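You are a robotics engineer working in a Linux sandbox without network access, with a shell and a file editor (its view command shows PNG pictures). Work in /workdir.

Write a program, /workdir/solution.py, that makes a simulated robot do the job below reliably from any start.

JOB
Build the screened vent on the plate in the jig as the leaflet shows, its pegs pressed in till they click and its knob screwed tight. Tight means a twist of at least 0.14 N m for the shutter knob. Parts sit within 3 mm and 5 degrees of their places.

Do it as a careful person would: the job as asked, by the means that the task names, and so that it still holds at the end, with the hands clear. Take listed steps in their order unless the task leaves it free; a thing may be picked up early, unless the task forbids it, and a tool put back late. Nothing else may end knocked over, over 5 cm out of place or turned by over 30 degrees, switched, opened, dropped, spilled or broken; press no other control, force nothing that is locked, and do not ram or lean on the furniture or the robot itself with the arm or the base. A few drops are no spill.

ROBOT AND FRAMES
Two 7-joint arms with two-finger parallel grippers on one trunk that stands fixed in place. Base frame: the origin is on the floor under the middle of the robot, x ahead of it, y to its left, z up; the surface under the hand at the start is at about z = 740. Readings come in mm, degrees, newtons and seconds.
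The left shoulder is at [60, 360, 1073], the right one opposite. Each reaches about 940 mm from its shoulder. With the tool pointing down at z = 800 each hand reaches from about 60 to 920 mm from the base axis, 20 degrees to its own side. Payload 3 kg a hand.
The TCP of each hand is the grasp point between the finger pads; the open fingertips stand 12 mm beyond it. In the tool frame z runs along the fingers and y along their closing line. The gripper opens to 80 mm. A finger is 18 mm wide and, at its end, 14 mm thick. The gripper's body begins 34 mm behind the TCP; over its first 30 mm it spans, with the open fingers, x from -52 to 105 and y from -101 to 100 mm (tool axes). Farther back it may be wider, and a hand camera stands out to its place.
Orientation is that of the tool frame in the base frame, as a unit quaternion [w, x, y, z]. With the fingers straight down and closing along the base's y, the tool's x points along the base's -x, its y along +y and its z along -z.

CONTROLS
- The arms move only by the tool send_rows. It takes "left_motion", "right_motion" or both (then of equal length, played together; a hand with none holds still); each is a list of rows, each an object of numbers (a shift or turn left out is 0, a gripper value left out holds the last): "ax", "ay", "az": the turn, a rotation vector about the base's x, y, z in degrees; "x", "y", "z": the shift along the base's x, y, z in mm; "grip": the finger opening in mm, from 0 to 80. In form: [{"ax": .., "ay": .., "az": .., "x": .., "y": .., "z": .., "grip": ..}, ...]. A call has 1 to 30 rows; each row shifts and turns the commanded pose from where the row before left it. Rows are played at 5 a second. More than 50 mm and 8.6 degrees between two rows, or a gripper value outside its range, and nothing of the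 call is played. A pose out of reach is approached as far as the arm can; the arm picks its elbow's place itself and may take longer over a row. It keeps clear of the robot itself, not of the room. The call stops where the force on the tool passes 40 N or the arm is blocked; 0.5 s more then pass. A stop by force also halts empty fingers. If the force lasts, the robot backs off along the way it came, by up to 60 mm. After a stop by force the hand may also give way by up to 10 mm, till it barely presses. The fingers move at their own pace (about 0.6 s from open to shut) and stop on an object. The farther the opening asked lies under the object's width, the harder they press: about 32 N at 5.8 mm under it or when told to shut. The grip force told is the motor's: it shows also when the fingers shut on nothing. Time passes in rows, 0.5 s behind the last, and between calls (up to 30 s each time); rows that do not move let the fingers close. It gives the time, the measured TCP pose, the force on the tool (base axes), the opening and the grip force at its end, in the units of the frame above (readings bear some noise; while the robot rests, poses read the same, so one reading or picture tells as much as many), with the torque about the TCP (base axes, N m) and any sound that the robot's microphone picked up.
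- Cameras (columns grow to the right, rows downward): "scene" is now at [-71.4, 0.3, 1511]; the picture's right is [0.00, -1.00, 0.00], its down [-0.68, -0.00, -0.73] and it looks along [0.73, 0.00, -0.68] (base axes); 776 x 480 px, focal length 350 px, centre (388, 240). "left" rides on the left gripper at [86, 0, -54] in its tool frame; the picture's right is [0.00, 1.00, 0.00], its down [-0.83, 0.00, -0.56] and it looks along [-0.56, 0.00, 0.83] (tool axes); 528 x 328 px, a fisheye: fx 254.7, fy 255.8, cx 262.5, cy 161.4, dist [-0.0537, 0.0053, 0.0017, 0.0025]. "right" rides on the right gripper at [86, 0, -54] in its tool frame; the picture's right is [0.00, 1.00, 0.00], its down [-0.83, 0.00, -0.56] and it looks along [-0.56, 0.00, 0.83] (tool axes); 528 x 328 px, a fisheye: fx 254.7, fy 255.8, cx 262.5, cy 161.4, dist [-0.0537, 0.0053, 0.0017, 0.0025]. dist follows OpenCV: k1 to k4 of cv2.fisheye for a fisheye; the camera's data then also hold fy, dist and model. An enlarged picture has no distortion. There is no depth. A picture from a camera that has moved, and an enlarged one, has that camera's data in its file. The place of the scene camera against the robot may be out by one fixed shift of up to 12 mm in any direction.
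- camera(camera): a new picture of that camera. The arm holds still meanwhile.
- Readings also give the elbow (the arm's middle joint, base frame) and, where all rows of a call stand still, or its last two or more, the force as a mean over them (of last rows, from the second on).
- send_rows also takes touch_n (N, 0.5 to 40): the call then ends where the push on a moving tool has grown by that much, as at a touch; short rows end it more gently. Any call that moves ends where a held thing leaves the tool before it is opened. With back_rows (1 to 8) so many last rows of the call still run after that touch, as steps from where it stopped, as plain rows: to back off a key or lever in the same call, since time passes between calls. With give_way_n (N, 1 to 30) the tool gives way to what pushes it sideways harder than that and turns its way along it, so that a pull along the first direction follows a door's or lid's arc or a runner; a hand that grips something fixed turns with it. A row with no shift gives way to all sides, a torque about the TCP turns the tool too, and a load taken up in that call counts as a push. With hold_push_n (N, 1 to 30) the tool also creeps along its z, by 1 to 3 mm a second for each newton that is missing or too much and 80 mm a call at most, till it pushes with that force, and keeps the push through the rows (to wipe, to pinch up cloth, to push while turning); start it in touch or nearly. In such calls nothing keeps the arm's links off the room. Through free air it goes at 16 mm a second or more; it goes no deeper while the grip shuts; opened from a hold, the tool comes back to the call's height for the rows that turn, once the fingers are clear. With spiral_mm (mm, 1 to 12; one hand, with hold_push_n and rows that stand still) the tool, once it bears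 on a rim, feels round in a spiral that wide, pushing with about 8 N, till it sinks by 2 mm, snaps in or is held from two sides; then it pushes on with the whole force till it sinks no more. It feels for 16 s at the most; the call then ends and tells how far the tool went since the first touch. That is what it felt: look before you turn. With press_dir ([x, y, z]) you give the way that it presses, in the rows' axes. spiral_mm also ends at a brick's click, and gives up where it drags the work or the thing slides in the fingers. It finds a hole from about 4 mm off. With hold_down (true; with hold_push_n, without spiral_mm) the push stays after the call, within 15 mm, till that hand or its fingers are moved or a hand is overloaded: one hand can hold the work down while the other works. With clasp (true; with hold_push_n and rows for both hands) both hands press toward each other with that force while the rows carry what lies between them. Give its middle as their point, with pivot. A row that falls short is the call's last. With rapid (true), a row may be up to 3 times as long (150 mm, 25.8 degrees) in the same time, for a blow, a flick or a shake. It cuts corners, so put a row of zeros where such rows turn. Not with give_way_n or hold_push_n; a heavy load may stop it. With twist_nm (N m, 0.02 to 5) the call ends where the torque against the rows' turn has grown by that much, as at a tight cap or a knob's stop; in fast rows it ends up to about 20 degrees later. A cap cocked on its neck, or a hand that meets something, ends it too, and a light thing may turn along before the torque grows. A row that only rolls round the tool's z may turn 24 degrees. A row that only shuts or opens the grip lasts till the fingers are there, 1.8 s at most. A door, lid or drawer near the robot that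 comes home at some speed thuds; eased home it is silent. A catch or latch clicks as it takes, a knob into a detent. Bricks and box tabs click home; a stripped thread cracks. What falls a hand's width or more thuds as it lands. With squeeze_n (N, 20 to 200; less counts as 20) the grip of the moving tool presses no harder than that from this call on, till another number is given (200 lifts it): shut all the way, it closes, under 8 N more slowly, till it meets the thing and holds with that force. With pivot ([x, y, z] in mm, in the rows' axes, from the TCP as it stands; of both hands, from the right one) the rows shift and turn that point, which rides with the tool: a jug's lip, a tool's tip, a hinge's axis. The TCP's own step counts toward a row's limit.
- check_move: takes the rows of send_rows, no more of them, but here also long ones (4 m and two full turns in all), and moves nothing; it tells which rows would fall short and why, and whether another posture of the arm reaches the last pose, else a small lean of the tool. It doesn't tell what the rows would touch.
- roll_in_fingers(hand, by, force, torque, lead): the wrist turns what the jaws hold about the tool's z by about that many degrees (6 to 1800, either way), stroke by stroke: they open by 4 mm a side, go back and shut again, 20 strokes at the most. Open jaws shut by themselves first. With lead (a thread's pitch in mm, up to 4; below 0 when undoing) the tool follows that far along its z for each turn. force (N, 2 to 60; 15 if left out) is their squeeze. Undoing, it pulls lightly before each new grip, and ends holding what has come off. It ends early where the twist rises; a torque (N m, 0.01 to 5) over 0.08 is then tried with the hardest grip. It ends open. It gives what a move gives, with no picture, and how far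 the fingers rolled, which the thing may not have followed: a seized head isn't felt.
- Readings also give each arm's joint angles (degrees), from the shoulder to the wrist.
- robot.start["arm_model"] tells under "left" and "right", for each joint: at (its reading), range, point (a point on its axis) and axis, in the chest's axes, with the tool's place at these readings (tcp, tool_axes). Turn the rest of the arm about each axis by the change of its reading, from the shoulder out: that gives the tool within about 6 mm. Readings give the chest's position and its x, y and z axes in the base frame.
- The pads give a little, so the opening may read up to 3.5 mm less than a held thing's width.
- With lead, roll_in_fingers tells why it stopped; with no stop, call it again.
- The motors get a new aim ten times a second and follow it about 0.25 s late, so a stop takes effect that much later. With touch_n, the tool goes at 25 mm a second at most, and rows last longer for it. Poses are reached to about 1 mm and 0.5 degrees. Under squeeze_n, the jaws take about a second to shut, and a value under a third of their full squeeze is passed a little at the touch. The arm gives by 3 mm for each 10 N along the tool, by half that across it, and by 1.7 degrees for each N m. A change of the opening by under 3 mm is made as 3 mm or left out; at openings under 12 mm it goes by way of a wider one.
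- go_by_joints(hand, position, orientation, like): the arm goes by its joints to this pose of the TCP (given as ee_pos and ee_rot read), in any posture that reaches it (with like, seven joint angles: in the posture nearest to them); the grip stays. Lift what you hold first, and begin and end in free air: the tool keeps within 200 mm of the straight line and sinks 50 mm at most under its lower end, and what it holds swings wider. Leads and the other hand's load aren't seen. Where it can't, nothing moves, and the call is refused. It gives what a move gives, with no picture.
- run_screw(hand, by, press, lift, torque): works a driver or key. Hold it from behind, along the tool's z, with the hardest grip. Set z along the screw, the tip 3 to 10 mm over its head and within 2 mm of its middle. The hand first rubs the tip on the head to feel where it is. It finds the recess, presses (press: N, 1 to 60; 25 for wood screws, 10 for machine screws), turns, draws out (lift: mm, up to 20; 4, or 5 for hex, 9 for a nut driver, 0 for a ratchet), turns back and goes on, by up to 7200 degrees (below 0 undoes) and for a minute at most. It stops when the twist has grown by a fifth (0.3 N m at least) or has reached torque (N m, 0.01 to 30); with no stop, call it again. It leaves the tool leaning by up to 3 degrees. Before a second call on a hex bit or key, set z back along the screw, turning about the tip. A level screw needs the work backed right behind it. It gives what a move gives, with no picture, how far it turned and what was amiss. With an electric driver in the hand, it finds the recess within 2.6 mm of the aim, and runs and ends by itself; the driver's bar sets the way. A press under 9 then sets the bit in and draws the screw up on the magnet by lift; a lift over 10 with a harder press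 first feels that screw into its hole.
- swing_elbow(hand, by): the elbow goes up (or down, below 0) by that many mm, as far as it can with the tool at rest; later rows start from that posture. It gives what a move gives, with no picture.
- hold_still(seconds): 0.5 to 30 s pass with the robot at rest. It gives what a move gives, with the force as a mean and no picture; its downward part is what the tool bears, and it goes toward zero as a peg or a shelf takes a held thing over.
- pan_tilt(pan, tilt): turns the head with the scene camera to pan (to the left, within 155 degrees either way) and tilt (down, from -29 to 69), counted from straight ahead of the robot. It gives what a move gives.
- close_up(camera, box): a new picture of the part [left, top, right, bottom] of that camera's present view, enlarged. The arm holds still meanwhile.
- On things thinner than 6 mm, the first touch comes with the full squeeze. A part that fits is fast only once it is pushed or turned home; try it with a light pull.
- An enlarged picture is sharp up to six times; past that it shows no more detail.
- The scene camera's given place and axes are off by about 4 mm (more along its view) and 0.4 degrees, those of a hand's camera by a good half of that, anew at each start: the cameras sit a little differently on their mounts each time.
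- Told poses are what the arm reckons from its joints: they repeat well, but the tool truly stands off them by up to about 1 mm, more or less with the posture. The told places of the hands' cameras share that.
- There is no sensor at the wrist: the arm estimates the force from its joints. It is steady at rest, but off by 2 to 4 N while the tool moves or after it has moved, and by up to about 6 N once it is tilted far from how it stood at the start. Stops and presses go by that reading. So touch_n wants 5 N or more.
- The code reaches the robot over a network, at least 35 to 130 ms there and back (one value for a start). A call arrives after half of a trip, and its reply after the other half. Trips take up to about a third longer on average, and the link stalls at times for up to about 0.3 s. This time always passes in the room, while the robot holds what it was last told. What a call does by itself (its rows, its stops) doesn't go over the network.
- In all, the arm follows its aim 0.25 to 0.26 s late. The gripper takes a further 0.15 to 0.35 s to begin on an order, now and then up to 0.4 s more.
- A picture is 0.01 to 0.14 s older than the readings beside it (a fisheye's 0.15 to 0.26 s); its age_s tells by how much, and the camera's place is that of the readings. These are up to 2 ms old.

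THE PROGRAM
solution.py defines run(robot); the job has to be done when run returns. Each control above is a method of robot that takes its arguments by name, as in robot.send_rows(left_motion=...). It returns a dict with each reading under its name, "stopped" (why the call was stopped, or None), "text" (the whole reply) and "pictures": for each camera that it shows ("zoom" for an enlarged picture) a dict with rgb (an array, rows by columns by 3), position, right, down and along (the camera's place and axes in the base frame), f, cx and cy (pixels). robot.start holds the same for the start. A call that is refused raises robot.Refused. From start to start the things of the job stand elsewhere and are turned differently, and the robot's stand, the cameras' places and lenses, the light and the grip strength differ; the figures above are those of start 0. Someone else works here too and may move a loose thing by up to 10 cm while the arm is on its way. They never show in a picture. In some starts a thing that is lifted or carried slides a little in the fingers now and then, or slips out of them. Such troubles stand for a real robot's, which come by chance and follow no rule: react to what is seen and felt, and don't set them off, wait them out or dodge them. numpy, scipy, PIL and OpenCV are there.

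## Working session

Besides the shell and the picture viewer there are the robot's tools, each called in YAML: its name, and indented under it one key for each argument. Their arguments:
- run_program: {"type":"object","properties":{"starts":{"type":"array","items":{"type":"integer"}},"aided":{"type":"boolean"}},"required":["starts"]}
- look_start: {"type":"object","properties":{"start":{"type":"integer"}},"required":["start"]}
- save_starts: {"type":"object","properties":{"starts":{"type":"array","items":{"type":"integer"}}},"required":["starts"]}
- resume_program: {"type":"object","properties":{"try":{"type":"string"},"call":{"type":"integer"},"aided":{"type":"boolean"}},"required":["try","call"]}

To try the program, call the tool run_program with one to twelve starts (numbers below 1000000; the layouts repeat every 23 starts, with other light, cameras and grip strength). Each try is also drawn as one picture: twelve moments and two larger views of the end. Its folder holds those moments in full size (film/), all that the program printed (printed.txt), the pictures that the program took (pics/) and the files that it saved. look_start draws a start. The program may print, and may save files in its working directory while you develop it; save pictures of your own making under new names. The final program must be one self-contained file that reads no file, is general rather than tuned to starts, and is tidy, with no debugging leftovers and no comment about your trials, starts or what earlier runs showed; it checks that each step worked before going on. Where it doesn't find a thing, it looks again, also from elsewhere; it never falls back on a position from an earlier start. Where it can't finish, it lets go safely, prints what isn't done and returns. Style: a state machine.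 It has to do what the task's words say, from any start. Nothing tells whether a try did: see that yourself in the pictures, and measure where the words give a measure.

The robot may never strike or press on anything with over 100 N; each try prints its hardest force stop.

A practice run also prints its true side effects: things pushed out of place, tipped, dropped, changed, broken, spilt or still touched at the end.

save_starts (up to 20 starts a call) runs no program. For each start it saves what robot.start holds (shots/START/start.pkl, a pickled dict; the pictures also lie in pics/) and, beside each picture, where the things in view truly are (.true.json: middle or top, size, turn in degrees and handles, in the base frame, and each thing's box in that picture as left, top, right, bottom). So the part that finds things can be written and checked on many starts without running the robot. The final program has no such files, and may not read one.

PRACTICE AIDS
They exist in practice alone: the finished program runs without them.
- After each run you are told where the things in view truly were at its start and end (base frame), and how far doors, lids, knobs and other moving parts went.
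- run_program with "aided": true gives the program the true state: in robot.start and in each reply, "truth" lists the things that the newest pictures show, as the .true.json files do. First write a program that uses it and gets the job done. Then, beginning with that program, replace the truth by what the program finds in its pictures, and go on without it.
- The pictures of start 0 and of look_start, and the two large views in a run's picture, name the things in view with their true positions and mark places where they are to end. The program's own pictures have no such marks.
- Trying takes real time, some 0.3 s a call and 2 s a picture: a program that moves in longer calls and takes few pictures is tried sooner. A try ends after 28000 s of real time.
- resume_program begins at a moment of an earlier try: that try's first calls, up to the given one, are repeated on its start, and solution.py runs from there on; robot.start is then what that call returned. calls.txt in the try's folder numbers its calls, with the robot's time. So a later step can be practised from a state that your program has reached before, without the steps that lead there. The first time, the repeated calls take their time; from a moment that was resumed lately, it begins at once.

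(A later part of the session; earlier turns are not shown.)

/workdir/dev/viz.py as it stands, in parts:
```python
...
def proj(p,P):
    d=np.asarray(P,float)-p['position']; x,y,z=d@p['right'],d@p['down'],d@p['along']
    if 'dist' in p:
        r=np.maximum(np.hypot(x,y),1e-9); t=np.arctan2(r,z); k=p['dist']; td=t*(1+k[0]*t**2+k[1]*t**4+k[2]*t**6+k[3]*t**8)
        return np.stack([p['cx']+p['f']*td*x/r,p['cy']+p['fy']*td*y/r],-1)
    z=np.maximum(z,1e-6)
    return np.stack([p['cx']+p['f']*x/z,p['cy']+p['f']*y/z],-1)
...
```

View /tmp/a.png

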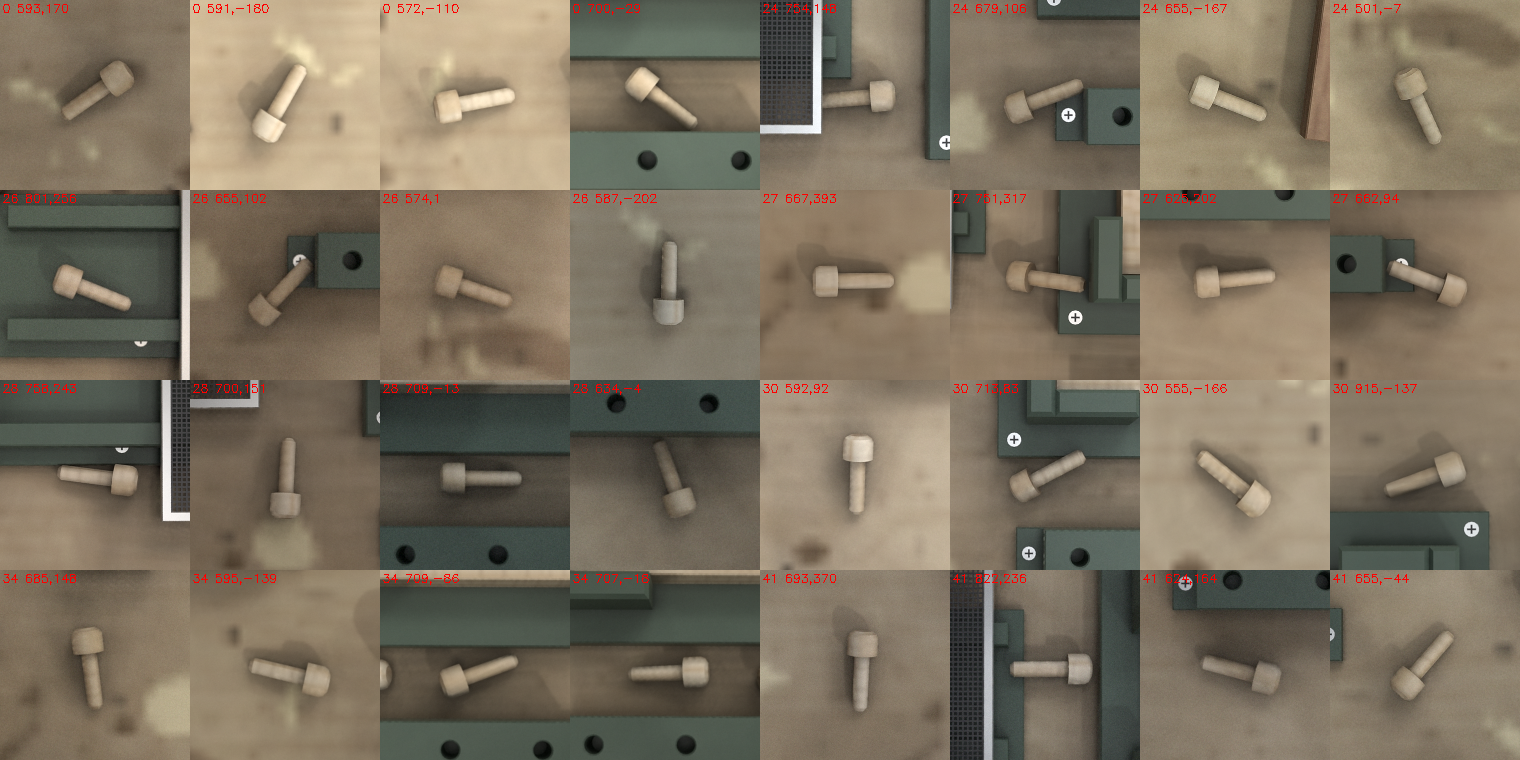

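```bash
mkdir -p /workdir/src; cd /workdir; cat > src/a_geometry.py <<'EOF'
"""Builds the screened vent on the plate in the jig: screen, shutter, two guides, four pegs, knob.

Things are found by fitting their edges in enlarged pictures. Grasps are chosen by reach and clearance.
Lengths are in mm and angles in degrees; a pose is a 4 x 4 matrix.
"""
import itertools

import cv2
import numpy as np
from scipy import fft, ndimage
from scipy.spatial.transform import Rotation

# ---------------------------------------------------------------- geometry

X, Y, Z = np.eye(3)


def unit(v):
    return v / np.maximum(np.linalg.norm(v, axis=-1, keepdims=True), 1e-9)


def turn(vector):
    return Rotation.from_rotvec(np.asarray(vector, float), degrees=True).as_matrix()


def turn_vector(rotation):
    return Rotation.from_matrix(rotation).as_rotvec(degrees=True)


def pose(position=(0, 0, 0), rotation=np.eye(3)):
    result = np.eye(4)
    result[:3, :3], result[:3, 3] = rotation, position
    return result


def inverse(t):
    return pose(-t[:3, :3].T @ t[:3, 3], t[:3, :3].T)


def apply(t, points):
    return np.asarray(points, float) @ t[:3, :3].T + t[:3, 3]


def shifted(t, shift):
    return pose(t[:3, 3] + shift, t[:3, :3])


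def turned(t, vector, about):
    """The pose turned by a rotation vector about a point."""
    rotation = turn(vector)
    return pose(about + rotation @ (t[:3, 3] - about), rotation @ t[:3, :3])


def heading(v):
    return np.degrees(np.arctan2(v[..., 1], v[..., 0]))


def direction(angle):
    return np.array([np.cos(np.radians(angle)), np.sin(np.radians(angle)), 0.0])


def wrap(angle):
    return (angle + 180) % 360 - 180


def angle_between(a, b):
    return np.degrees(np.arccos(np.clip(unit(a) @ unit(b), -1, 1)))


def least_turn(a, b):
    """The smallest rotation vector that brings direction a to direction b."""
    return unit(np.cross(a, b)) * angle_between(a, b)


class Boxes:
    """Oriented boxes: middles, axes (as columns) and half sizes."""

    def __init__(self, middle, axes, half):
        self.middle, self.axes, self.half = middle, axes, half

    @classmethod
    def spanning(cls, *spans):
        """Upright boxes, each given as (x0, x1, y0, y1, z0, z1)."""
        spans = np.array(spans, float).reshape(-1, 3, 2)
        return cls(spans.mean(2), np.tile(np.eye(3), (len(spans), 1, 1)), np.abs(np.diff(spans)[..., 0]) / 2)

    def __len__(self):
        return len(self.middle)

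    def __getitem__(self, which):
        return Boxes(self.middle[which], self.axes[which], self.half[which])

    def __add__(self, other):
        return Boxes(*(np.concatenate(pair) for pair in
                       ((self.middle, other.middle), (self.axes, other.axes), (self.half, other.half))))

    def at(self, t):
        return Boxes(apply(t, self.middle), t[:3, :3] @ self.axes, self.half)

    def grown(self, by):
        return Boxes(self.middle, self.axes, self.half + by)

    def corners(self):
        signs = np.array(list(itertools.product((-1, 1), repeat=3)))
        return self.middle[:, None] + np.einsum("bij,bkj->bki", self.axes, signs * self.half[:, None])

    def local(self, points):
        return np.einsum("pbi,bij->pbj", np.reshape(points, (-1, 1, 3)) - self.middle, self.axes)

    def distance(self, points):
        """Distance of every point from every box."""
        return np.linalg.norm(np.maximum(np.abs(self.local(points)) - self.half, 0), axis=2)

    def hide(self, points, eye):
        """Which of the points lie behind a box as seen from the eye."""
        start = self.local(points)
        way = self.local(eye) - start
        way[np.abs(way) < 1e-9] = 1e-9
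        a, b = (-self.half - start) / way, (self.half - start) / way
        enter, leave = np.minimum(a, b).max(2), np.maximum(a, b).min(2)
        return ((enter < leave) & (leave > 0) & (enter < 1)).any(1)

    def clearance(self, poses, others, horizon=30.0):
        """For each pose of these boxes, their least separation from the others, at most the horizon."""
        poses = np.reshape(poses, (-1, 4, 4))
        middle = (np.einsum("kij,bj->kbi", poses[:, :3, :3], self.middle) + poses[:, None, :3, 3]).reshape(-1, 3)
        axes = (poses[:, None, :3, :3] @ self.axes).reshape(-1, 3, 3)
        half = np.tile(self.half, (len(poses), 1))
        extent = np.einsum("bij,bj->bi", np.abs(axes), half)
        other_extent = np.einsum("bij,bj->bi", np.abs(others.axes), others.half)
        apart = (np.abs(middle[:, None] - others.middle) - extent[:, None] - other_extent).max(2)
        mine, theirs = np.nonzero(apart < horizon)
        a, b = axes[mine].transpose(0, 2, 1), others.axes[theirs].transpose(0, 2, 1)
        tests = unit(np.concatenate([a, b, np.cross(a[:, :, None], b[:, None]).reshape(-1, 9, 3)], 1))
        gap = (np.abs(tests @ (middle[mine] - others.middle[theirs])[..., None])
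               - np.abs(tests @ axes[mine]) @ half[mine, :, None]
               - np.abs(tests @ others.axes[theirs]) @ others.half[theirs, :, None])[..., 0]
        gap[np.linalg.norm(tests, axis=2) < 0.5] = -np.inf
        least = np.full(len(poses), horizon)
        np.minimum.at(least, mine // len(self), gap.max(1))
        return least


NOTHING = Boxes.spanning()

EOF
cat > src/b_shapes.py <<'EOF'

# ---------------------------------------------------------------- shapes


def line(a, b, spacing=3.0):
    """Points along an edge, with its direction."""
    a, b = np.array(a, float), np.array(b, float)
    count = max(2, int(np.linalg.norm(b - a) / spacing))
    points = a + (b - a) * ((np.arange(count) + 0.5) / count)[:, None]
    return np.hstack([points, np.tile(unit(b - a), (count, 1))])


def rectangle(x0, x1, y0, y1, z, spacing=3.0):
    corners = [(x0, y0, z), (x1, y0, z), (x1, y1, z), (x0, y1, z)]
    return np.vstack([line(corners[i - 1], corners[i], spacing) for i in range(4)])


def ring(x, y, z, radius, count=16):
    angles = np.arange(count) * 2 * np.pi / count
    c, s, zero = np.cos(angles), np.sin(angles), np.zeros(count)
    return np.stack([x + radius * c, y + radius * s, z + zero, -s, c, zero], 1)


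def block(x0, x1, y0, y1, z0, z1, spacing=3.0):
    return np.vstack([rectangle(x0, x1, y0, y1, z, spacing) for z in (z0, z1)]
                     + [line((x, y, z0), (x, y, z1), spacing) for x in (x0, x1) for y in (y0, y1)])


class Shape:
    """A rigid thing: the boxes that hold it, its edges, and the (z, radius) profile of a turned part of it."""

    def __init__(self, name, boxes, edges=(), profile=(), screens=None):
        self.name, self.boxes = name, boxes
        self.edges = np.vstack([np.zeros((0, 6)), *edges])
        self.profile = np.reshape(profile, (-1, 2)).astype(float)
        self.screens = (boxes if screens is None else screens).grown(-0.15)
        self.radius = np.linalg.norm(boxes.corners(), axis=2).max()

    def outline(self, eye):
        """The points and directions of the edges that show from an eye in the shape's own frame."""
        edges = np.vstack([self.edges, *self._turned_edges(eye)])
        hidden = self.screens.hide(edges[:, :3], eye)
        if len(self.profile):
            rays = edges[:, None, :3] + unit(eye - edges[:, :3])[:, None] * np.geomspace(0.7, 45, 22)[:, None]
            radius = np.interp(rays[..., 2], *self.profile.T, left=0, right=0)
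            hidden |= (np.hypot(rays[..., 0], rays[..., 1]) < radius - 0.12).any(1)
        return edges[~hidden, :3], edges[~hidden, 3:]

    def _turned_edges(self, eye):
        for z, radius in self.profile:
            yield ring(0, 0, z, radius, int(radius * 2.5) + 4)
        for (z0, r0), (z1, r1) in zip(self.profile, self.profile[1:]):
            cosine = (r0 + (r1 - r0) / (z1 - z0) * (eye[2] - z0)) / max(np.hypot(*eye[:2]), 1e-6)
            if abs(cosine) < 1 and z1 - z0 > 1:
                for side in (-1, 1):
                    out = direction(heading(eye) + side * np.degrees(np.arccos(cosine)))
                    yield line(out * r0 + Z * z0, out * r1 + Z * z1, 1.2)


SIDES = (-1, 1)
SLOTS = (-59, -25, 25, 59)
HOLE_X, HOLE_Y = 43.0, 85.0
SCREEN_THICK, SHUTTER_THICK, STUD_HIGH, GUIDE_THICK = 5.0, 10.0, 12.0, 18.0
GUIDE_HOLE = 3.5
PEG_HEAD, PEG_LONG = 12.0, 42.0
KNOB_HIGH, KNOB_WAIST = 37.0, 28.0

# The jig's frame lies in the middle of the plate's top, x across the plate and away from the robot.
PLATE_HIGH = 28.0
POSTS = [span for a in SIDES for b in SIDES for span in
         ((a * 57.8, a * 70, b * 70, b * 122.3, -16, 10), (a * 29.5, a * 70, b * 110.3, b * 122.3, -16, 10))]
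JIG = Shape(
    "jig",
    Boxes.spanning((-88, 88, -140, 140, -PLATE_HIGH, -16), (-57.5, 57.5, -110, 110, -16, 0), *POSTS),
    [rectangle(-57.5, 57.5, -110, 110, 0), rectangle(-88, 88, -140, 140, -16, 6),
     rectangle(-23.6, 23.6, -75.6, 75.6, 0)]
    + [ring(a * HOLE_X, b * HOLE_Y, 0, 4.3) for a in SIDES for b in SIDES]
    + [rectangle(-18, 18, y - 8, y + 8, -5.5) for y in SLOTS],
    screens=Boxes.spanning((-88, 88, -140, 140, -PLATE_HIGH, -16), *POSTS,
                           *[(a * 23.6, a * 57.5, -110, 110, -16, 0) for a in SIDES],
                           *[(-57.5, 57.5, b * 75.6, b * 110, -16, 0) for b in SIDES]))

# The other frames lie in the middle of the thing's underside, x along its length.
RACK = Shape("rack", Boxes.spanning((-85, 85, -14, 14, 0, 28), (-100, 100, -14, 14, 0, 6)),
             [rectangle(-85, 85, -14, 14, 28), rectangle(-100, 100, -14, 14, 6)]
             + [ring(x, 0, 28, 4.6, 10) for x in (-67.5, -22.5, 22.5, 67.5)])
STAND = Shape("stand", Boxes.spanning((-80, 80, -45, 45, 0, 5), *[(-72, 72, a * 24, a * 36, 5, 14) for a in SIDES]),
              [rectangle(-80, 80, -45, 45, 5)] + [rectangle(-72, 72, a * 24, a * 36, 14, 6) for a in SIDES])
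SCREEN = Shape("screen", Boxes.spanning((-75, 75, -23, 23, 0, SCREEN_THICK)),
               [block(-75, 75, -23, 23, 0, SCREEN_THICK), rectangle(-70, 70, -18, 18, SCREEN_THICK)])
SHUTTER = Shape("shutter",
                Boxes.spanning((-85, 85, -27, 27, 0, SHUTTER_THICK),
                               (-3, 3, -3, 3, SHUTTER_THICK, SHUTTER_THICK + STUD_HIGH)),
                [block(-85, 85, -27, 27, 0, SHUTTER_THICK)]
                + [rectangle(x - 8, x + 8, -18, 18, SHUTTER_THICK) for x in SLOTS])
GUIDE = Shape("guide", Boxes.spanning((-110, 110, -18, 18, 0, GUIDE_THICK)),
              [rectangle(-110, 110, -18, 18, GUIDE_THICK), line((-110, 18, 0), (110, 18, 0)),
               line((-104, -18, 11), (104, -18, 11))]
              + [line((x, y, 0), (x, y, GUIDE_THICK)) for x in (-110, 110) for y in (-18, 18)]
              + [line((x, -18, 0), (x, 18, 0)) for x in (-110, 110)]
              + [ring(a * HOLE_Y, GUIDE_HOLE, GUIDE_THICK, 4.7, 24) for a in SIDES])
KNOB = Shape("knob", Boxes.spanning((-11, 11, -11, 11, 0, 18), (-15.5, 15.5, -15.5, 15.5, 18, KNOB_HIGH)),
             profile=[(0, 11), (17, 10), (22.5, 15.5), (33.5, 15.5), (KNOB_HIGH, 11)], screens=NOTHING)

# A peg's frame lies in the middle of its head, z pointing away from its tip.
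PEG_TIP = PEG_LONG - PEG_HEAD / 2
PEG = Shape("peg", Boxes.spanning((-8, 8, -8, 8, -6, 6), (-4, 4, -4, 4, -PEG_TIP, -6)),
            profile=[(-PEG_TIP, 2.6), (2 - PEG_TIP, 4), (-6.01, 4), (-6, 8), (4, 8), (6, 6)], screens=NOTHING)


def finger_boxes(gap):
    return Boxes.spanning(*[(-wide, wide, side * (gap / 2 + y0), side * (gap / 2 + y1), z0, z1)
                            for wide, y0, y1, z0, z1 in ((9, 0, 14, -6.5, 12), (10, 7, 20, -15, -6.5),
                                                         (10.5, 10, 25.5, -36, -15))
                            for side in SIDES])


HAND_BODY = Boxes.spanning((-20, 20, -102, 102, -50, -34), (-31, 31, -104, 104, -125, -50),
                           (-53, -28, -18, 18, -85, -44), (-50, 50, -85, 85, -190, -113),
                           (-70, 70, -70, 70, -290, -190))
CAMERA_BODY = Boxes.spanning((72, 108, -15, 15, -85, -49), (20, 75, -6, 6, -98, -66))


def hand_boxes(gap):
    return finger_boxes(gap) + HAND_BODY + CAMERA_BODY

EOF
cat > src/c_vision.py <<'EOF'

# ---------------------------------------------------------------- vision


def sample(image, uv):
    """The picture's values at the points uv; zero outside it."""
    uv = (uv - 0.5).astype(np.float32)
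    return cv2.remap(image, uv[..., 0], uv[..., 1], cv2.INTER_LINEAR)


def edge_field(shade):
    """Per pixel: the strength of the sharp edge there, how sure it is, and its doubled normal angle."""
    def slopes(blur):
        smooth = cv2.GaussianBlur(shade, (0, 0), blur)
        return cv2.Sobel(smooth, -1, 1, 0, ksize=1, scale=0.5), cv2.Sobel(smooth, -1, 0, 1, ksize=1, scale=0.5)

    (fx, fy), (cx, cy) = slopes(1.1), slopes(4.0)
    hx, hy = fx - cx, fy - cy
    xx, yy, xy = (fx * hx).mean(2), (fy * hy).mean(2), (fx * hy + fy * hx).mean(2)
    strength = np.sqrt(np.maximum(xx + yy, 0))
    noise = 3.0 * np.percentile(strength[strength > 0], 40) + 0.002 if strength.any() else 1.0
    size = np.hypot(xx - yy, xy) + 1e-12
    return np.dstack([strength, strength ** 2 / (strength ** 2 + noise ** 2), (xx - yy) / size, xy / size]
                     ).astype(np.float32)


class View:
    """An enlarged picture, its camera's pose, and the boxes of the robot that stand in it."""

    def __init__(self, picture, camera, blockers=NOTHING, tool=None):
        self.shade = np.log(picture["rgb"].astype(np.float32) + 24)
        self.f, self.centre = picture["f"], np.array([picture["cx"], picture["cy"]])
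        self.size = np.array(self.shade.shape[1::-1])
        self.camera, self.blockers, self.tool = camera, blockers, tool
        self.field = edge_field(self.shade)

    @property
    def eye(self):
        return self.camera[:3, 3]

    def project(self, points):
        local = (points - self.eye) @ self.camera[:3, :3]
        return self.centre + self.f * local[..., :2] / np.maximum(local[..., 2:], 1e-3)

    def shows(self, points, blockers=NOTHING):
        uv = self.project(points)
        return ((uv > 4) & (uv < self.size - 4)).all(1) & ~(self.blockers + blockers).hide(points, self.eye)

    def outline(self, shape, t, blockers):
        """The shape's edge points that show, with their directions."""
        points, ways = shape.outline(apply(inverse(t), self.eye))
        points, ways = apply(t, points), ways @ t[:3, :3].T
        shown = self.shows(points, blockers)
        return points[shown], ways[shown]

    def edges_near(self, points, ways, middle, reach, keep=4):
        """For each edge point, the nearest picture edges along its normal and how a small motion shifts it.

        Gives their offsets (px), their weights, and the offset's change with a shift and a turn about the middle.
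        """
        uv = self.project(points)
        along = unit(self.project(points + 0.2 * ways) - uv)
        normal = along[:, ::-1] * [-1, 1]
        local = (points - self.eye) @ self.camera[:3, :3]
        slope = np.column_stack([normal, -(normal * local[:, :2]).sum(1) / local[:, 2]]) * self.f / local[:, 2:]
        slope = slope @ self.camera[:3, :3].T
        change = np.hstack([slope, np.radians(np.cross(points - middle, slope))])
        steps = np.arange(-reach - 1, reach + 1.1)
        across = uv[:, None] + steps[:, None] * normal[:, None]
        field = np.mean([sample(self.field, across + side * along[:, None]) for side in (-1.5, 0, 1.5)], 0)
        match = (field[..., 2] * (normal[:, :1] ** 2 - normal[:, 1:] ** 2)
                 + field[..., 3] * 2 * normal[:, :1] * normal[:, 1:])
        before, here, after = field[:, :-2, 0], field[:, 1:-1, 0], field[:, 2:, 0]
        weight = ((here > before) & (here >= after)) * (field[..., 1] * np.maximum(match, 0) ** 3)[:, 1:-1]
        offset = steps[1:-1] + np.clip(0.5 * (before - after) / np.minimum(before - 2 * here + after, -1e-9), -1, 1)
        best = np.argsort(-weight, 1)[:, :keep]
        return np.take_along_axis(offset, best, 1), np.take_along_axis(weight, best, 1), change

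    def colour(self, points):
        """The median log colour at the points that show, or None."""
        points = points[self.shows(points)]
        return np.median(sample(self.shade, self.project(points)[None])[0], 0) if len(points) else None


class Fit:
    """A fitted pose, the share of the edges found, how many were looked for, and the pose's spread."""

    def __init__(self, t, score=0.0, count=0, spread=None):
        self.pose, self.score, self.count, self.spread = t, score, count, spread


def fit(shape, start, views, blockers=NOTHING, freedom=(5, 5, 5, 5, 5, 5), reach=3.0):
    """Moves the shape from the start until its edges lie on those in the views.

    Freedom is how far it is expected to move along and about the base axes, reach how far off an edge may lie.
    """
    t, moved = start, np.zeros(6)
    prior = np.diag(1 / np.square(np.maximum(freedom, 1e-3)))
    for share in (1.0, 0.45, 0.2, 0.0):
        found = []
        for view in views:
            points, ways = view.outline(shape, t, blockers)
            if len(points):
                scale = view.f / ((t[:3, 3] - view.eye) @ view.camera[:3, 2])
                span = max(share * reach * abs(scale), 2.5)
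                found.append((*view.edges_near(points, ways, t[:3, 3], int(min(span, 60)) + 2),
                              np.full(len(points), span)))
        if not found:
            return Fit(start)
        offset, weight, change, span = (np.concatenate(part) for part in zip(*found))
        step = np.zeros(6)
        for narrowing in np.geomspace(0.55, 0.3, 6):
            width = (span * narrowing)[:, None]
            near = weight * np.exp(-0.5 * ((offset - (change @ step)[:, None]) / width) ** 2)
            belief = near / (near.sum(1, keepdims=True) + 0.15) / (2 * width ** 2)
            normal = change.T @ (change * belief.sum(1)[:, None]) + prior
            step = np.linalg.solve(normal, change.T @ (belief * offset).sum(1) - prior @ moved)
        t, moved = shifted(turned(t, step[3:], t[:3, 3]), step[:3]), moved + step
    score = (weight * np.exp(-0.5 * ((offset - (change @ step)[:, None]) / 1.2) ** 2)).max(1)
    return Fit(t, score.sum() / (len(score) + 8), len(score), np.sqrt(np.diag(np.linalg.inv(normal))))


def detect(shape, view, poses, middle, half, height, cell, blockers=NOTHING, count=4):
    """Slides the shape, in each of the given poses, over a level area; gives the best places with their scores."""
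    fine = max(1, int(round(cell * view.f / np.linalg.norm(np.append(middle[:2], height) - view.eye))))
    cells = (2 * (np.array(half) + shape.radius) / cell).astype(int)
    corner = middle[:2] - cells * cell / 2

    def grid(split):
        gx, gy = np.meshgrid(*(corner[i] + (np.arange(cells[i] * split) + 0.5) * cell / split for i in (0, 1)))
        return np.dstack([gx, gy, np.full_like(gx, height)])

    uv = view.project(grid(fine))
    level = cv2.remap(view.shade, *(uv - 0.5).astype(np.float32).transpose(2, 0, 1), cv2.INTER_LINEAR,
                      borderMode=cv2.BORDER_REPLICATE)
    edges = edge_field(level)
    edges = cv2.resize(edges[..., 2:] * edges[..., 1:2], tuple(cells), interpolation=cv2.INTER_AREA)
    edges = cv2.GaussianBlur(edges, (0, 0), 0.7)
    mask = np.ones(view.shade.shape[:2], np.uint8)
    for corners in (view.blockers + blockers).grown(0.8).corners():
        outline = np.clip(view.project(corners), -8000, 8000).astype(np.int32)
        cv2.fillConvexPoly(mask, cv2.convexHull(outline), 0)
    edges *= sample(mask, view.project(grid(1)))[..., None]
    size = [fft.next_fast_len(n) for n in edges.shape[:2]]
    spectrum = fft.fft2(edges[..., 0] + 1j * edges[..., 1], size)

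    best, which = np.zeros(size), np.zeros(size, int)
    for index, t in enumerate(poses):
        t = shifted(t, np.append(middle[:2], 0))
        points, ways = shape.outline(apply(inverse(t), view.eye))
        ends = apply(t, np.stack([points, points + 0.2 * ways])) - view.eye
        ends = (view.eye + ends * (height - view.eye[2]) / ends[..., 2:])[..., :2]
        way = unit(ends[1] - ends[0])
        column, row = np.round((ends[0] - middle[:2]) / cell).astype(int).T
        stencil = np.zeros(size, np.complex64)
        np.add.at(stencil, (row % size[0], column % size[1]), -(way[:, 0] + 1j * way[:, 1]) ** 2 / len(way))
        score = fft.ifft2(spectrum * fft.fft2(stencil).conj()).real
        which[score > best] = index
        best = np.maximum(best, score)

    rows, columns = np.nonzero((best == ndimage.maximum_filter(best, int(10 / cell) | 1)) & (best > 0))
    places = corner + (np.column_stack([columns, rows]) + 0.5) * cell
    inside = np.nonzero((np.abs(places - middle[:2]) <= half).all(1))[0]
    inside = inside[np.argsort(-best[rows[inside], columns[inside]])[:count]]
    return [(best[rows[i], columns[i]], shifted(poses[which[rows[i], columns[i]]], np.append(places[i], 0)))
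            for i in inside]

EOF
cat > dev/core.py <<'EOF'
import glob as _g
for _f in sorted(_g.glob('/workdir/src/[a-z]_*.py')): exec(compile(open(_f).read(),_f,'exec'))
import pickle
def W(n,im): cv2.imwrite(n,np.ascontiguousarray(im[...,::-1]))
def rgb_of(v): return np.clip(np.exp(v.shade)-24,0,255).astype('u1')
def draw(im,view,shape,t,col=(255,0,0),blockers=NOTHING):
    p,w=view.outline(shape,t,blockers)
    for u in view.project(p): cv2.circle(im,(int((u[0]-.5)*16),int((u[1]-.5)*16)),14,col,-1,cv2.LINE_AA,4)
    return im
def tile(ims,cols,size=None):
    if size: ims=[cv2.resize(i,(int(i.shape[1]*size/i.shape[0]),size),interpolation=cv2.INTER_AREA) for i in ims]
    H=max(i.shape[0] for i in ims); Wd=max(i.shape[1] for i in ims); M=np.zeros((H*((len(ims)+cols-1)//cols),Wd*cols,3),'u1')
    for k,i in enumerate(ims): M[k//cols*H:k//cols*H+i.shape[0],k%cols*Wd:k%cols*Wd+i.shape[1]]=i
    return M
def label(im,s): cv2.putText(im,s,(4,18),0,0.6,(0,0,255),2); return im
def show(t): return '%7.1f %7.1f %6.1f yaw %6.1f z:%s'%(*t[:3,3],heading(t[:3,0]),np.round(t[:3,2],3))
def mkview(z):
    cam=pose(z['position'],np.column_stack([z['right'],z['down'],z['along']]))
    if 'tool' not in z: return View(z,cam)
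    T=pose(*z['tool']); return View(z,cam,(finger_boxes(z['gap']).grown(2.5)+HAND_BODY[:2]).at(T),T)
np.set_printoptions(suppress=True,linewidth=160)
EOF
cat > /tmp/t1.py <<'EOF'
import sys,time,glob; sys.path.insert(0,'/workdir/dev')
from core import *
def poses(sh):
    if sh is PEG: return [pose((0,0,748),turn(Z*a)@turn(Y*82)) for a in range(0,360,8)],748,1.0
    if sh is KNOB: return [pose((0,0,740))],772,1.0
    if sh is JIG: return [pose((0,0,768),turn(Z*a)) for a in range(-10,11,2)],768,2.0
    z={SCREEN:754,SHUTTER:747,GUIDE:740}[sh]
    return [pose((0,0,z),turn(Z*a)) for a in np.arange(0,360 if sh is GUIDE else 180,2)],z+sh.boxes.half[0,2]*2,2.0
S={'insect screen':SCREEN,'slotted shutter':SHUTTER,'rebated guide':GUIDE,'headed peg':PEG,'shutter knob':KNOB,'vent plate':JIG}
ims=[]
for f in sys.argv[1:]:
    d=pickle.load(open(f'data/{f}.pkl','rb'))
    for z in d['looks']:
        t0=time.time(); v=mkview(z); sh=S[z['thing']['name']]; c=np.array(z['thing']['centre'])
        ps,h,cell=poses(sh)
        C=detect(sh,v,ps,c,(30,30),h,cell); t1=time.time()
        F=fit(sh,C[0][1],[v]); 
        print(f,sh.name,c,'det',np.round([s for s,_ in C],2),'fit %.2f %d'%(F.score,F.count),show(F.pose),np.round(F.spread,2),'%.1f %.2f'%(t1-t0,time.time()-t1))
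        ims.append(draw(rgb_of(v),v,sh,F.pose))
W('/tmp/a.png',tile(ims[:10],4,440))
EOF
python3 /tmp/t1.py 0 26
```

```text
0 shutter [726. 310. 759.] det [0.34 0.23 0.22 0.22] fit 0.56 288   727.7   309.8  747.8 yaw  121.6 z:[-0.024  0.078  0.997] [0.12 0.1  0.29 0.55 0.87 0.1 ] 0.1 0.01
0 screen [810. 188. 756.] det [0.57 0.14 0.13 0.09] fit 0.88 248   811.5   188.1  756.3 yaw   -0.1 z:[ 0.002 -0.012  1.   ] [0.18 0.08 0.36 1.05 0.56 0.07] 0.1 0.01
0 peg [593. 170. 747.] det [0.37 0.23 0.18 0.13] fit 0.53 127   602.8   158.0  749.1 yaw  -56.2 z:[ 0.581 -0.803  0.136] [0.14 0.07 0.93 2.96 4.03 0.72] 0.1 0.01
0 guide [ 844. -379.  749.] det [0.56 0.45 0.44 0.43] fit 0.61 303   841.1  -378.1  740.3 yaw  127.6 z:[0.078 0.051 0.996] [0.15 0.18 0.26 0.4  0.39 0.06] 0.1 0.01
0 knob [ 657. -303.  758.] det [0.42 0.15 0.09 0.07] fit 0.74 107   655.1  -301.1  742.1 yaw    0.0 z:[-0.002  0.01   1.   ] [0.22 0.23 0.4  0.42 0.42 5.  ] 0.1 0.01
0 guide [ 778. -210.  749.] det [0.43 0.33 0.33 0.32] fit 0.58 299   776.4  -209.6  740.4 yaw   -4.5 z:[0.017 0.029 0.999] [0.28 0.26 0.35 0.97 0.51 0.05] 0.1 0.01
0 peg [ 591. -180.  747.] det [0.38 0.27 0.19 0.19] fit 0.54 136   575.1  -170.5  748.7 yaw  152.2 z:[-0.845  0.511  0.155] [0.21 0.09 0.95 4.25 2.66 0.81] 0.1 0.01
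0 peg [ 572. -110.  747.] det [0.43 0.25 0.22 0.19] fit 0.49 135   566.7   -95.3  750.4 yaw  -77.6 z:[-0.189  0.98  -0.056] [0.19 0.09 0.97 1.39 4.91 0.4 ] 0.1 0.01
0 jig [810. -30. 760.] det [0.63 0.38 0.38 0.18] fit 0.74 695   807.2   -28.6  769.0 yaw   -0.1 z:[-0.003 -0.001  1.   ] [0.06 0.1  0.12 0.09 0.13 0.04] 0.1 0.02
0 peg [700. -29. 747.] det [0.41 0.25 0.2  0.19] fit 0.41 124   706.2   -16.5  746.2 yaw   56.6 z:[0.577 0.811 0.099] [0.11 0.1  1.1  3.08 4.11 0.63] 0.1 0.01
26 shutter [897. 292. 753.] det [0.24 0.19 0.18 0.17] fit 0.55 346   894.2   292.5  739.1 yaw  121.2 z:[0.029 0.026 0.999] [0.08 0.08 0.23 0.38 0.51 0.06] 0.1 0.01
26 peg [801. 256. 752.] det [0.29 0.17 0.12 0.12] fit 0.52 130   803.4   271.1  752.6 yaw   71.9 z:[0.347 0.923 0.167] [0.12 0.06 0.78 1.87 4.64 0.69] 0.1 0.01
26 screen [810. 188. 756.] det [0.54 0.14 0.11 0.09] fit 0.87 248   808.0   187.7  751.4 yaw  179.6 z:[ 0.012 -0.004  1.   ] [0.19 0.08 0.37 1.16 0.59 0.07] 0.1 0.01
26 knob [780. 122. 758.] det [0.31 0.13 0.11 0.09] fit 0.61 105   778.5   121.9  738.0 yaw    0.0 z:[-0.021  0.029  0.999] [0.31 0.33 0.51 0.61 0.61 5.  ] 0.1 0.01
26 peg [655. 102. 750.] det [0.33 0.18 0.17 0.16] fit 0.42 134   641.1   114.1  750.8 yaw  135.2 z:[-0.727  0.685  0.046] [0.1  0.09 1.11 3.69 3.49 0.34] 0.1 0.01
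26 peg [574.   1. 747.] det [0.37 0.24 0.15 0.12] fit 0.43 119   575.6    15.7  739.4 yaw   72.4 z:[0.324 0.944 0.064] [0.13 0.16 1.35 2.26 4.75 0.44] 0.1 0.01
26 guide [ 742. -372.  749.] det [0.46 0.34 0.33 0.29] fit 0.61 222   744.2  -373.5  738.3 yaw  135.7 z:[-0.04  -0.042  0.998] [0.35 0.34 0.24 1.12 1.06 0.05] 0.1 0.01
26 guide [ 800. -225.  749.] det [0.45 0.32 0.32 0.31] fit 0.57 299   802.1  -230.1  738.8 yaw    0.3 z:[-0.02   0.098  0.995] [0.23 0.25 0.37 0.92 0.48 0.05] 0.1 0.01
26 peg [ 587. -202.  747.] det [0.38 0.25 0.16 0.15] fit 0.53 134   574.0  -203.3  750.1 yaw  176.0 z:[-0.978  0.033  0.207] [0.19 0.1  0.89 4.89 0.84 1.06] 0.1 0.01
26 jig [810. -30. 760.] det [0.64 0.39 0.38 0.34] fit 0.78 695   812.5   -32.0  766.9 yaw    0.2 z:[0.001 0.004 1.   ] [0.06 0.1  0.13 0.1  0.13 0.04] 0.1 0.02
```

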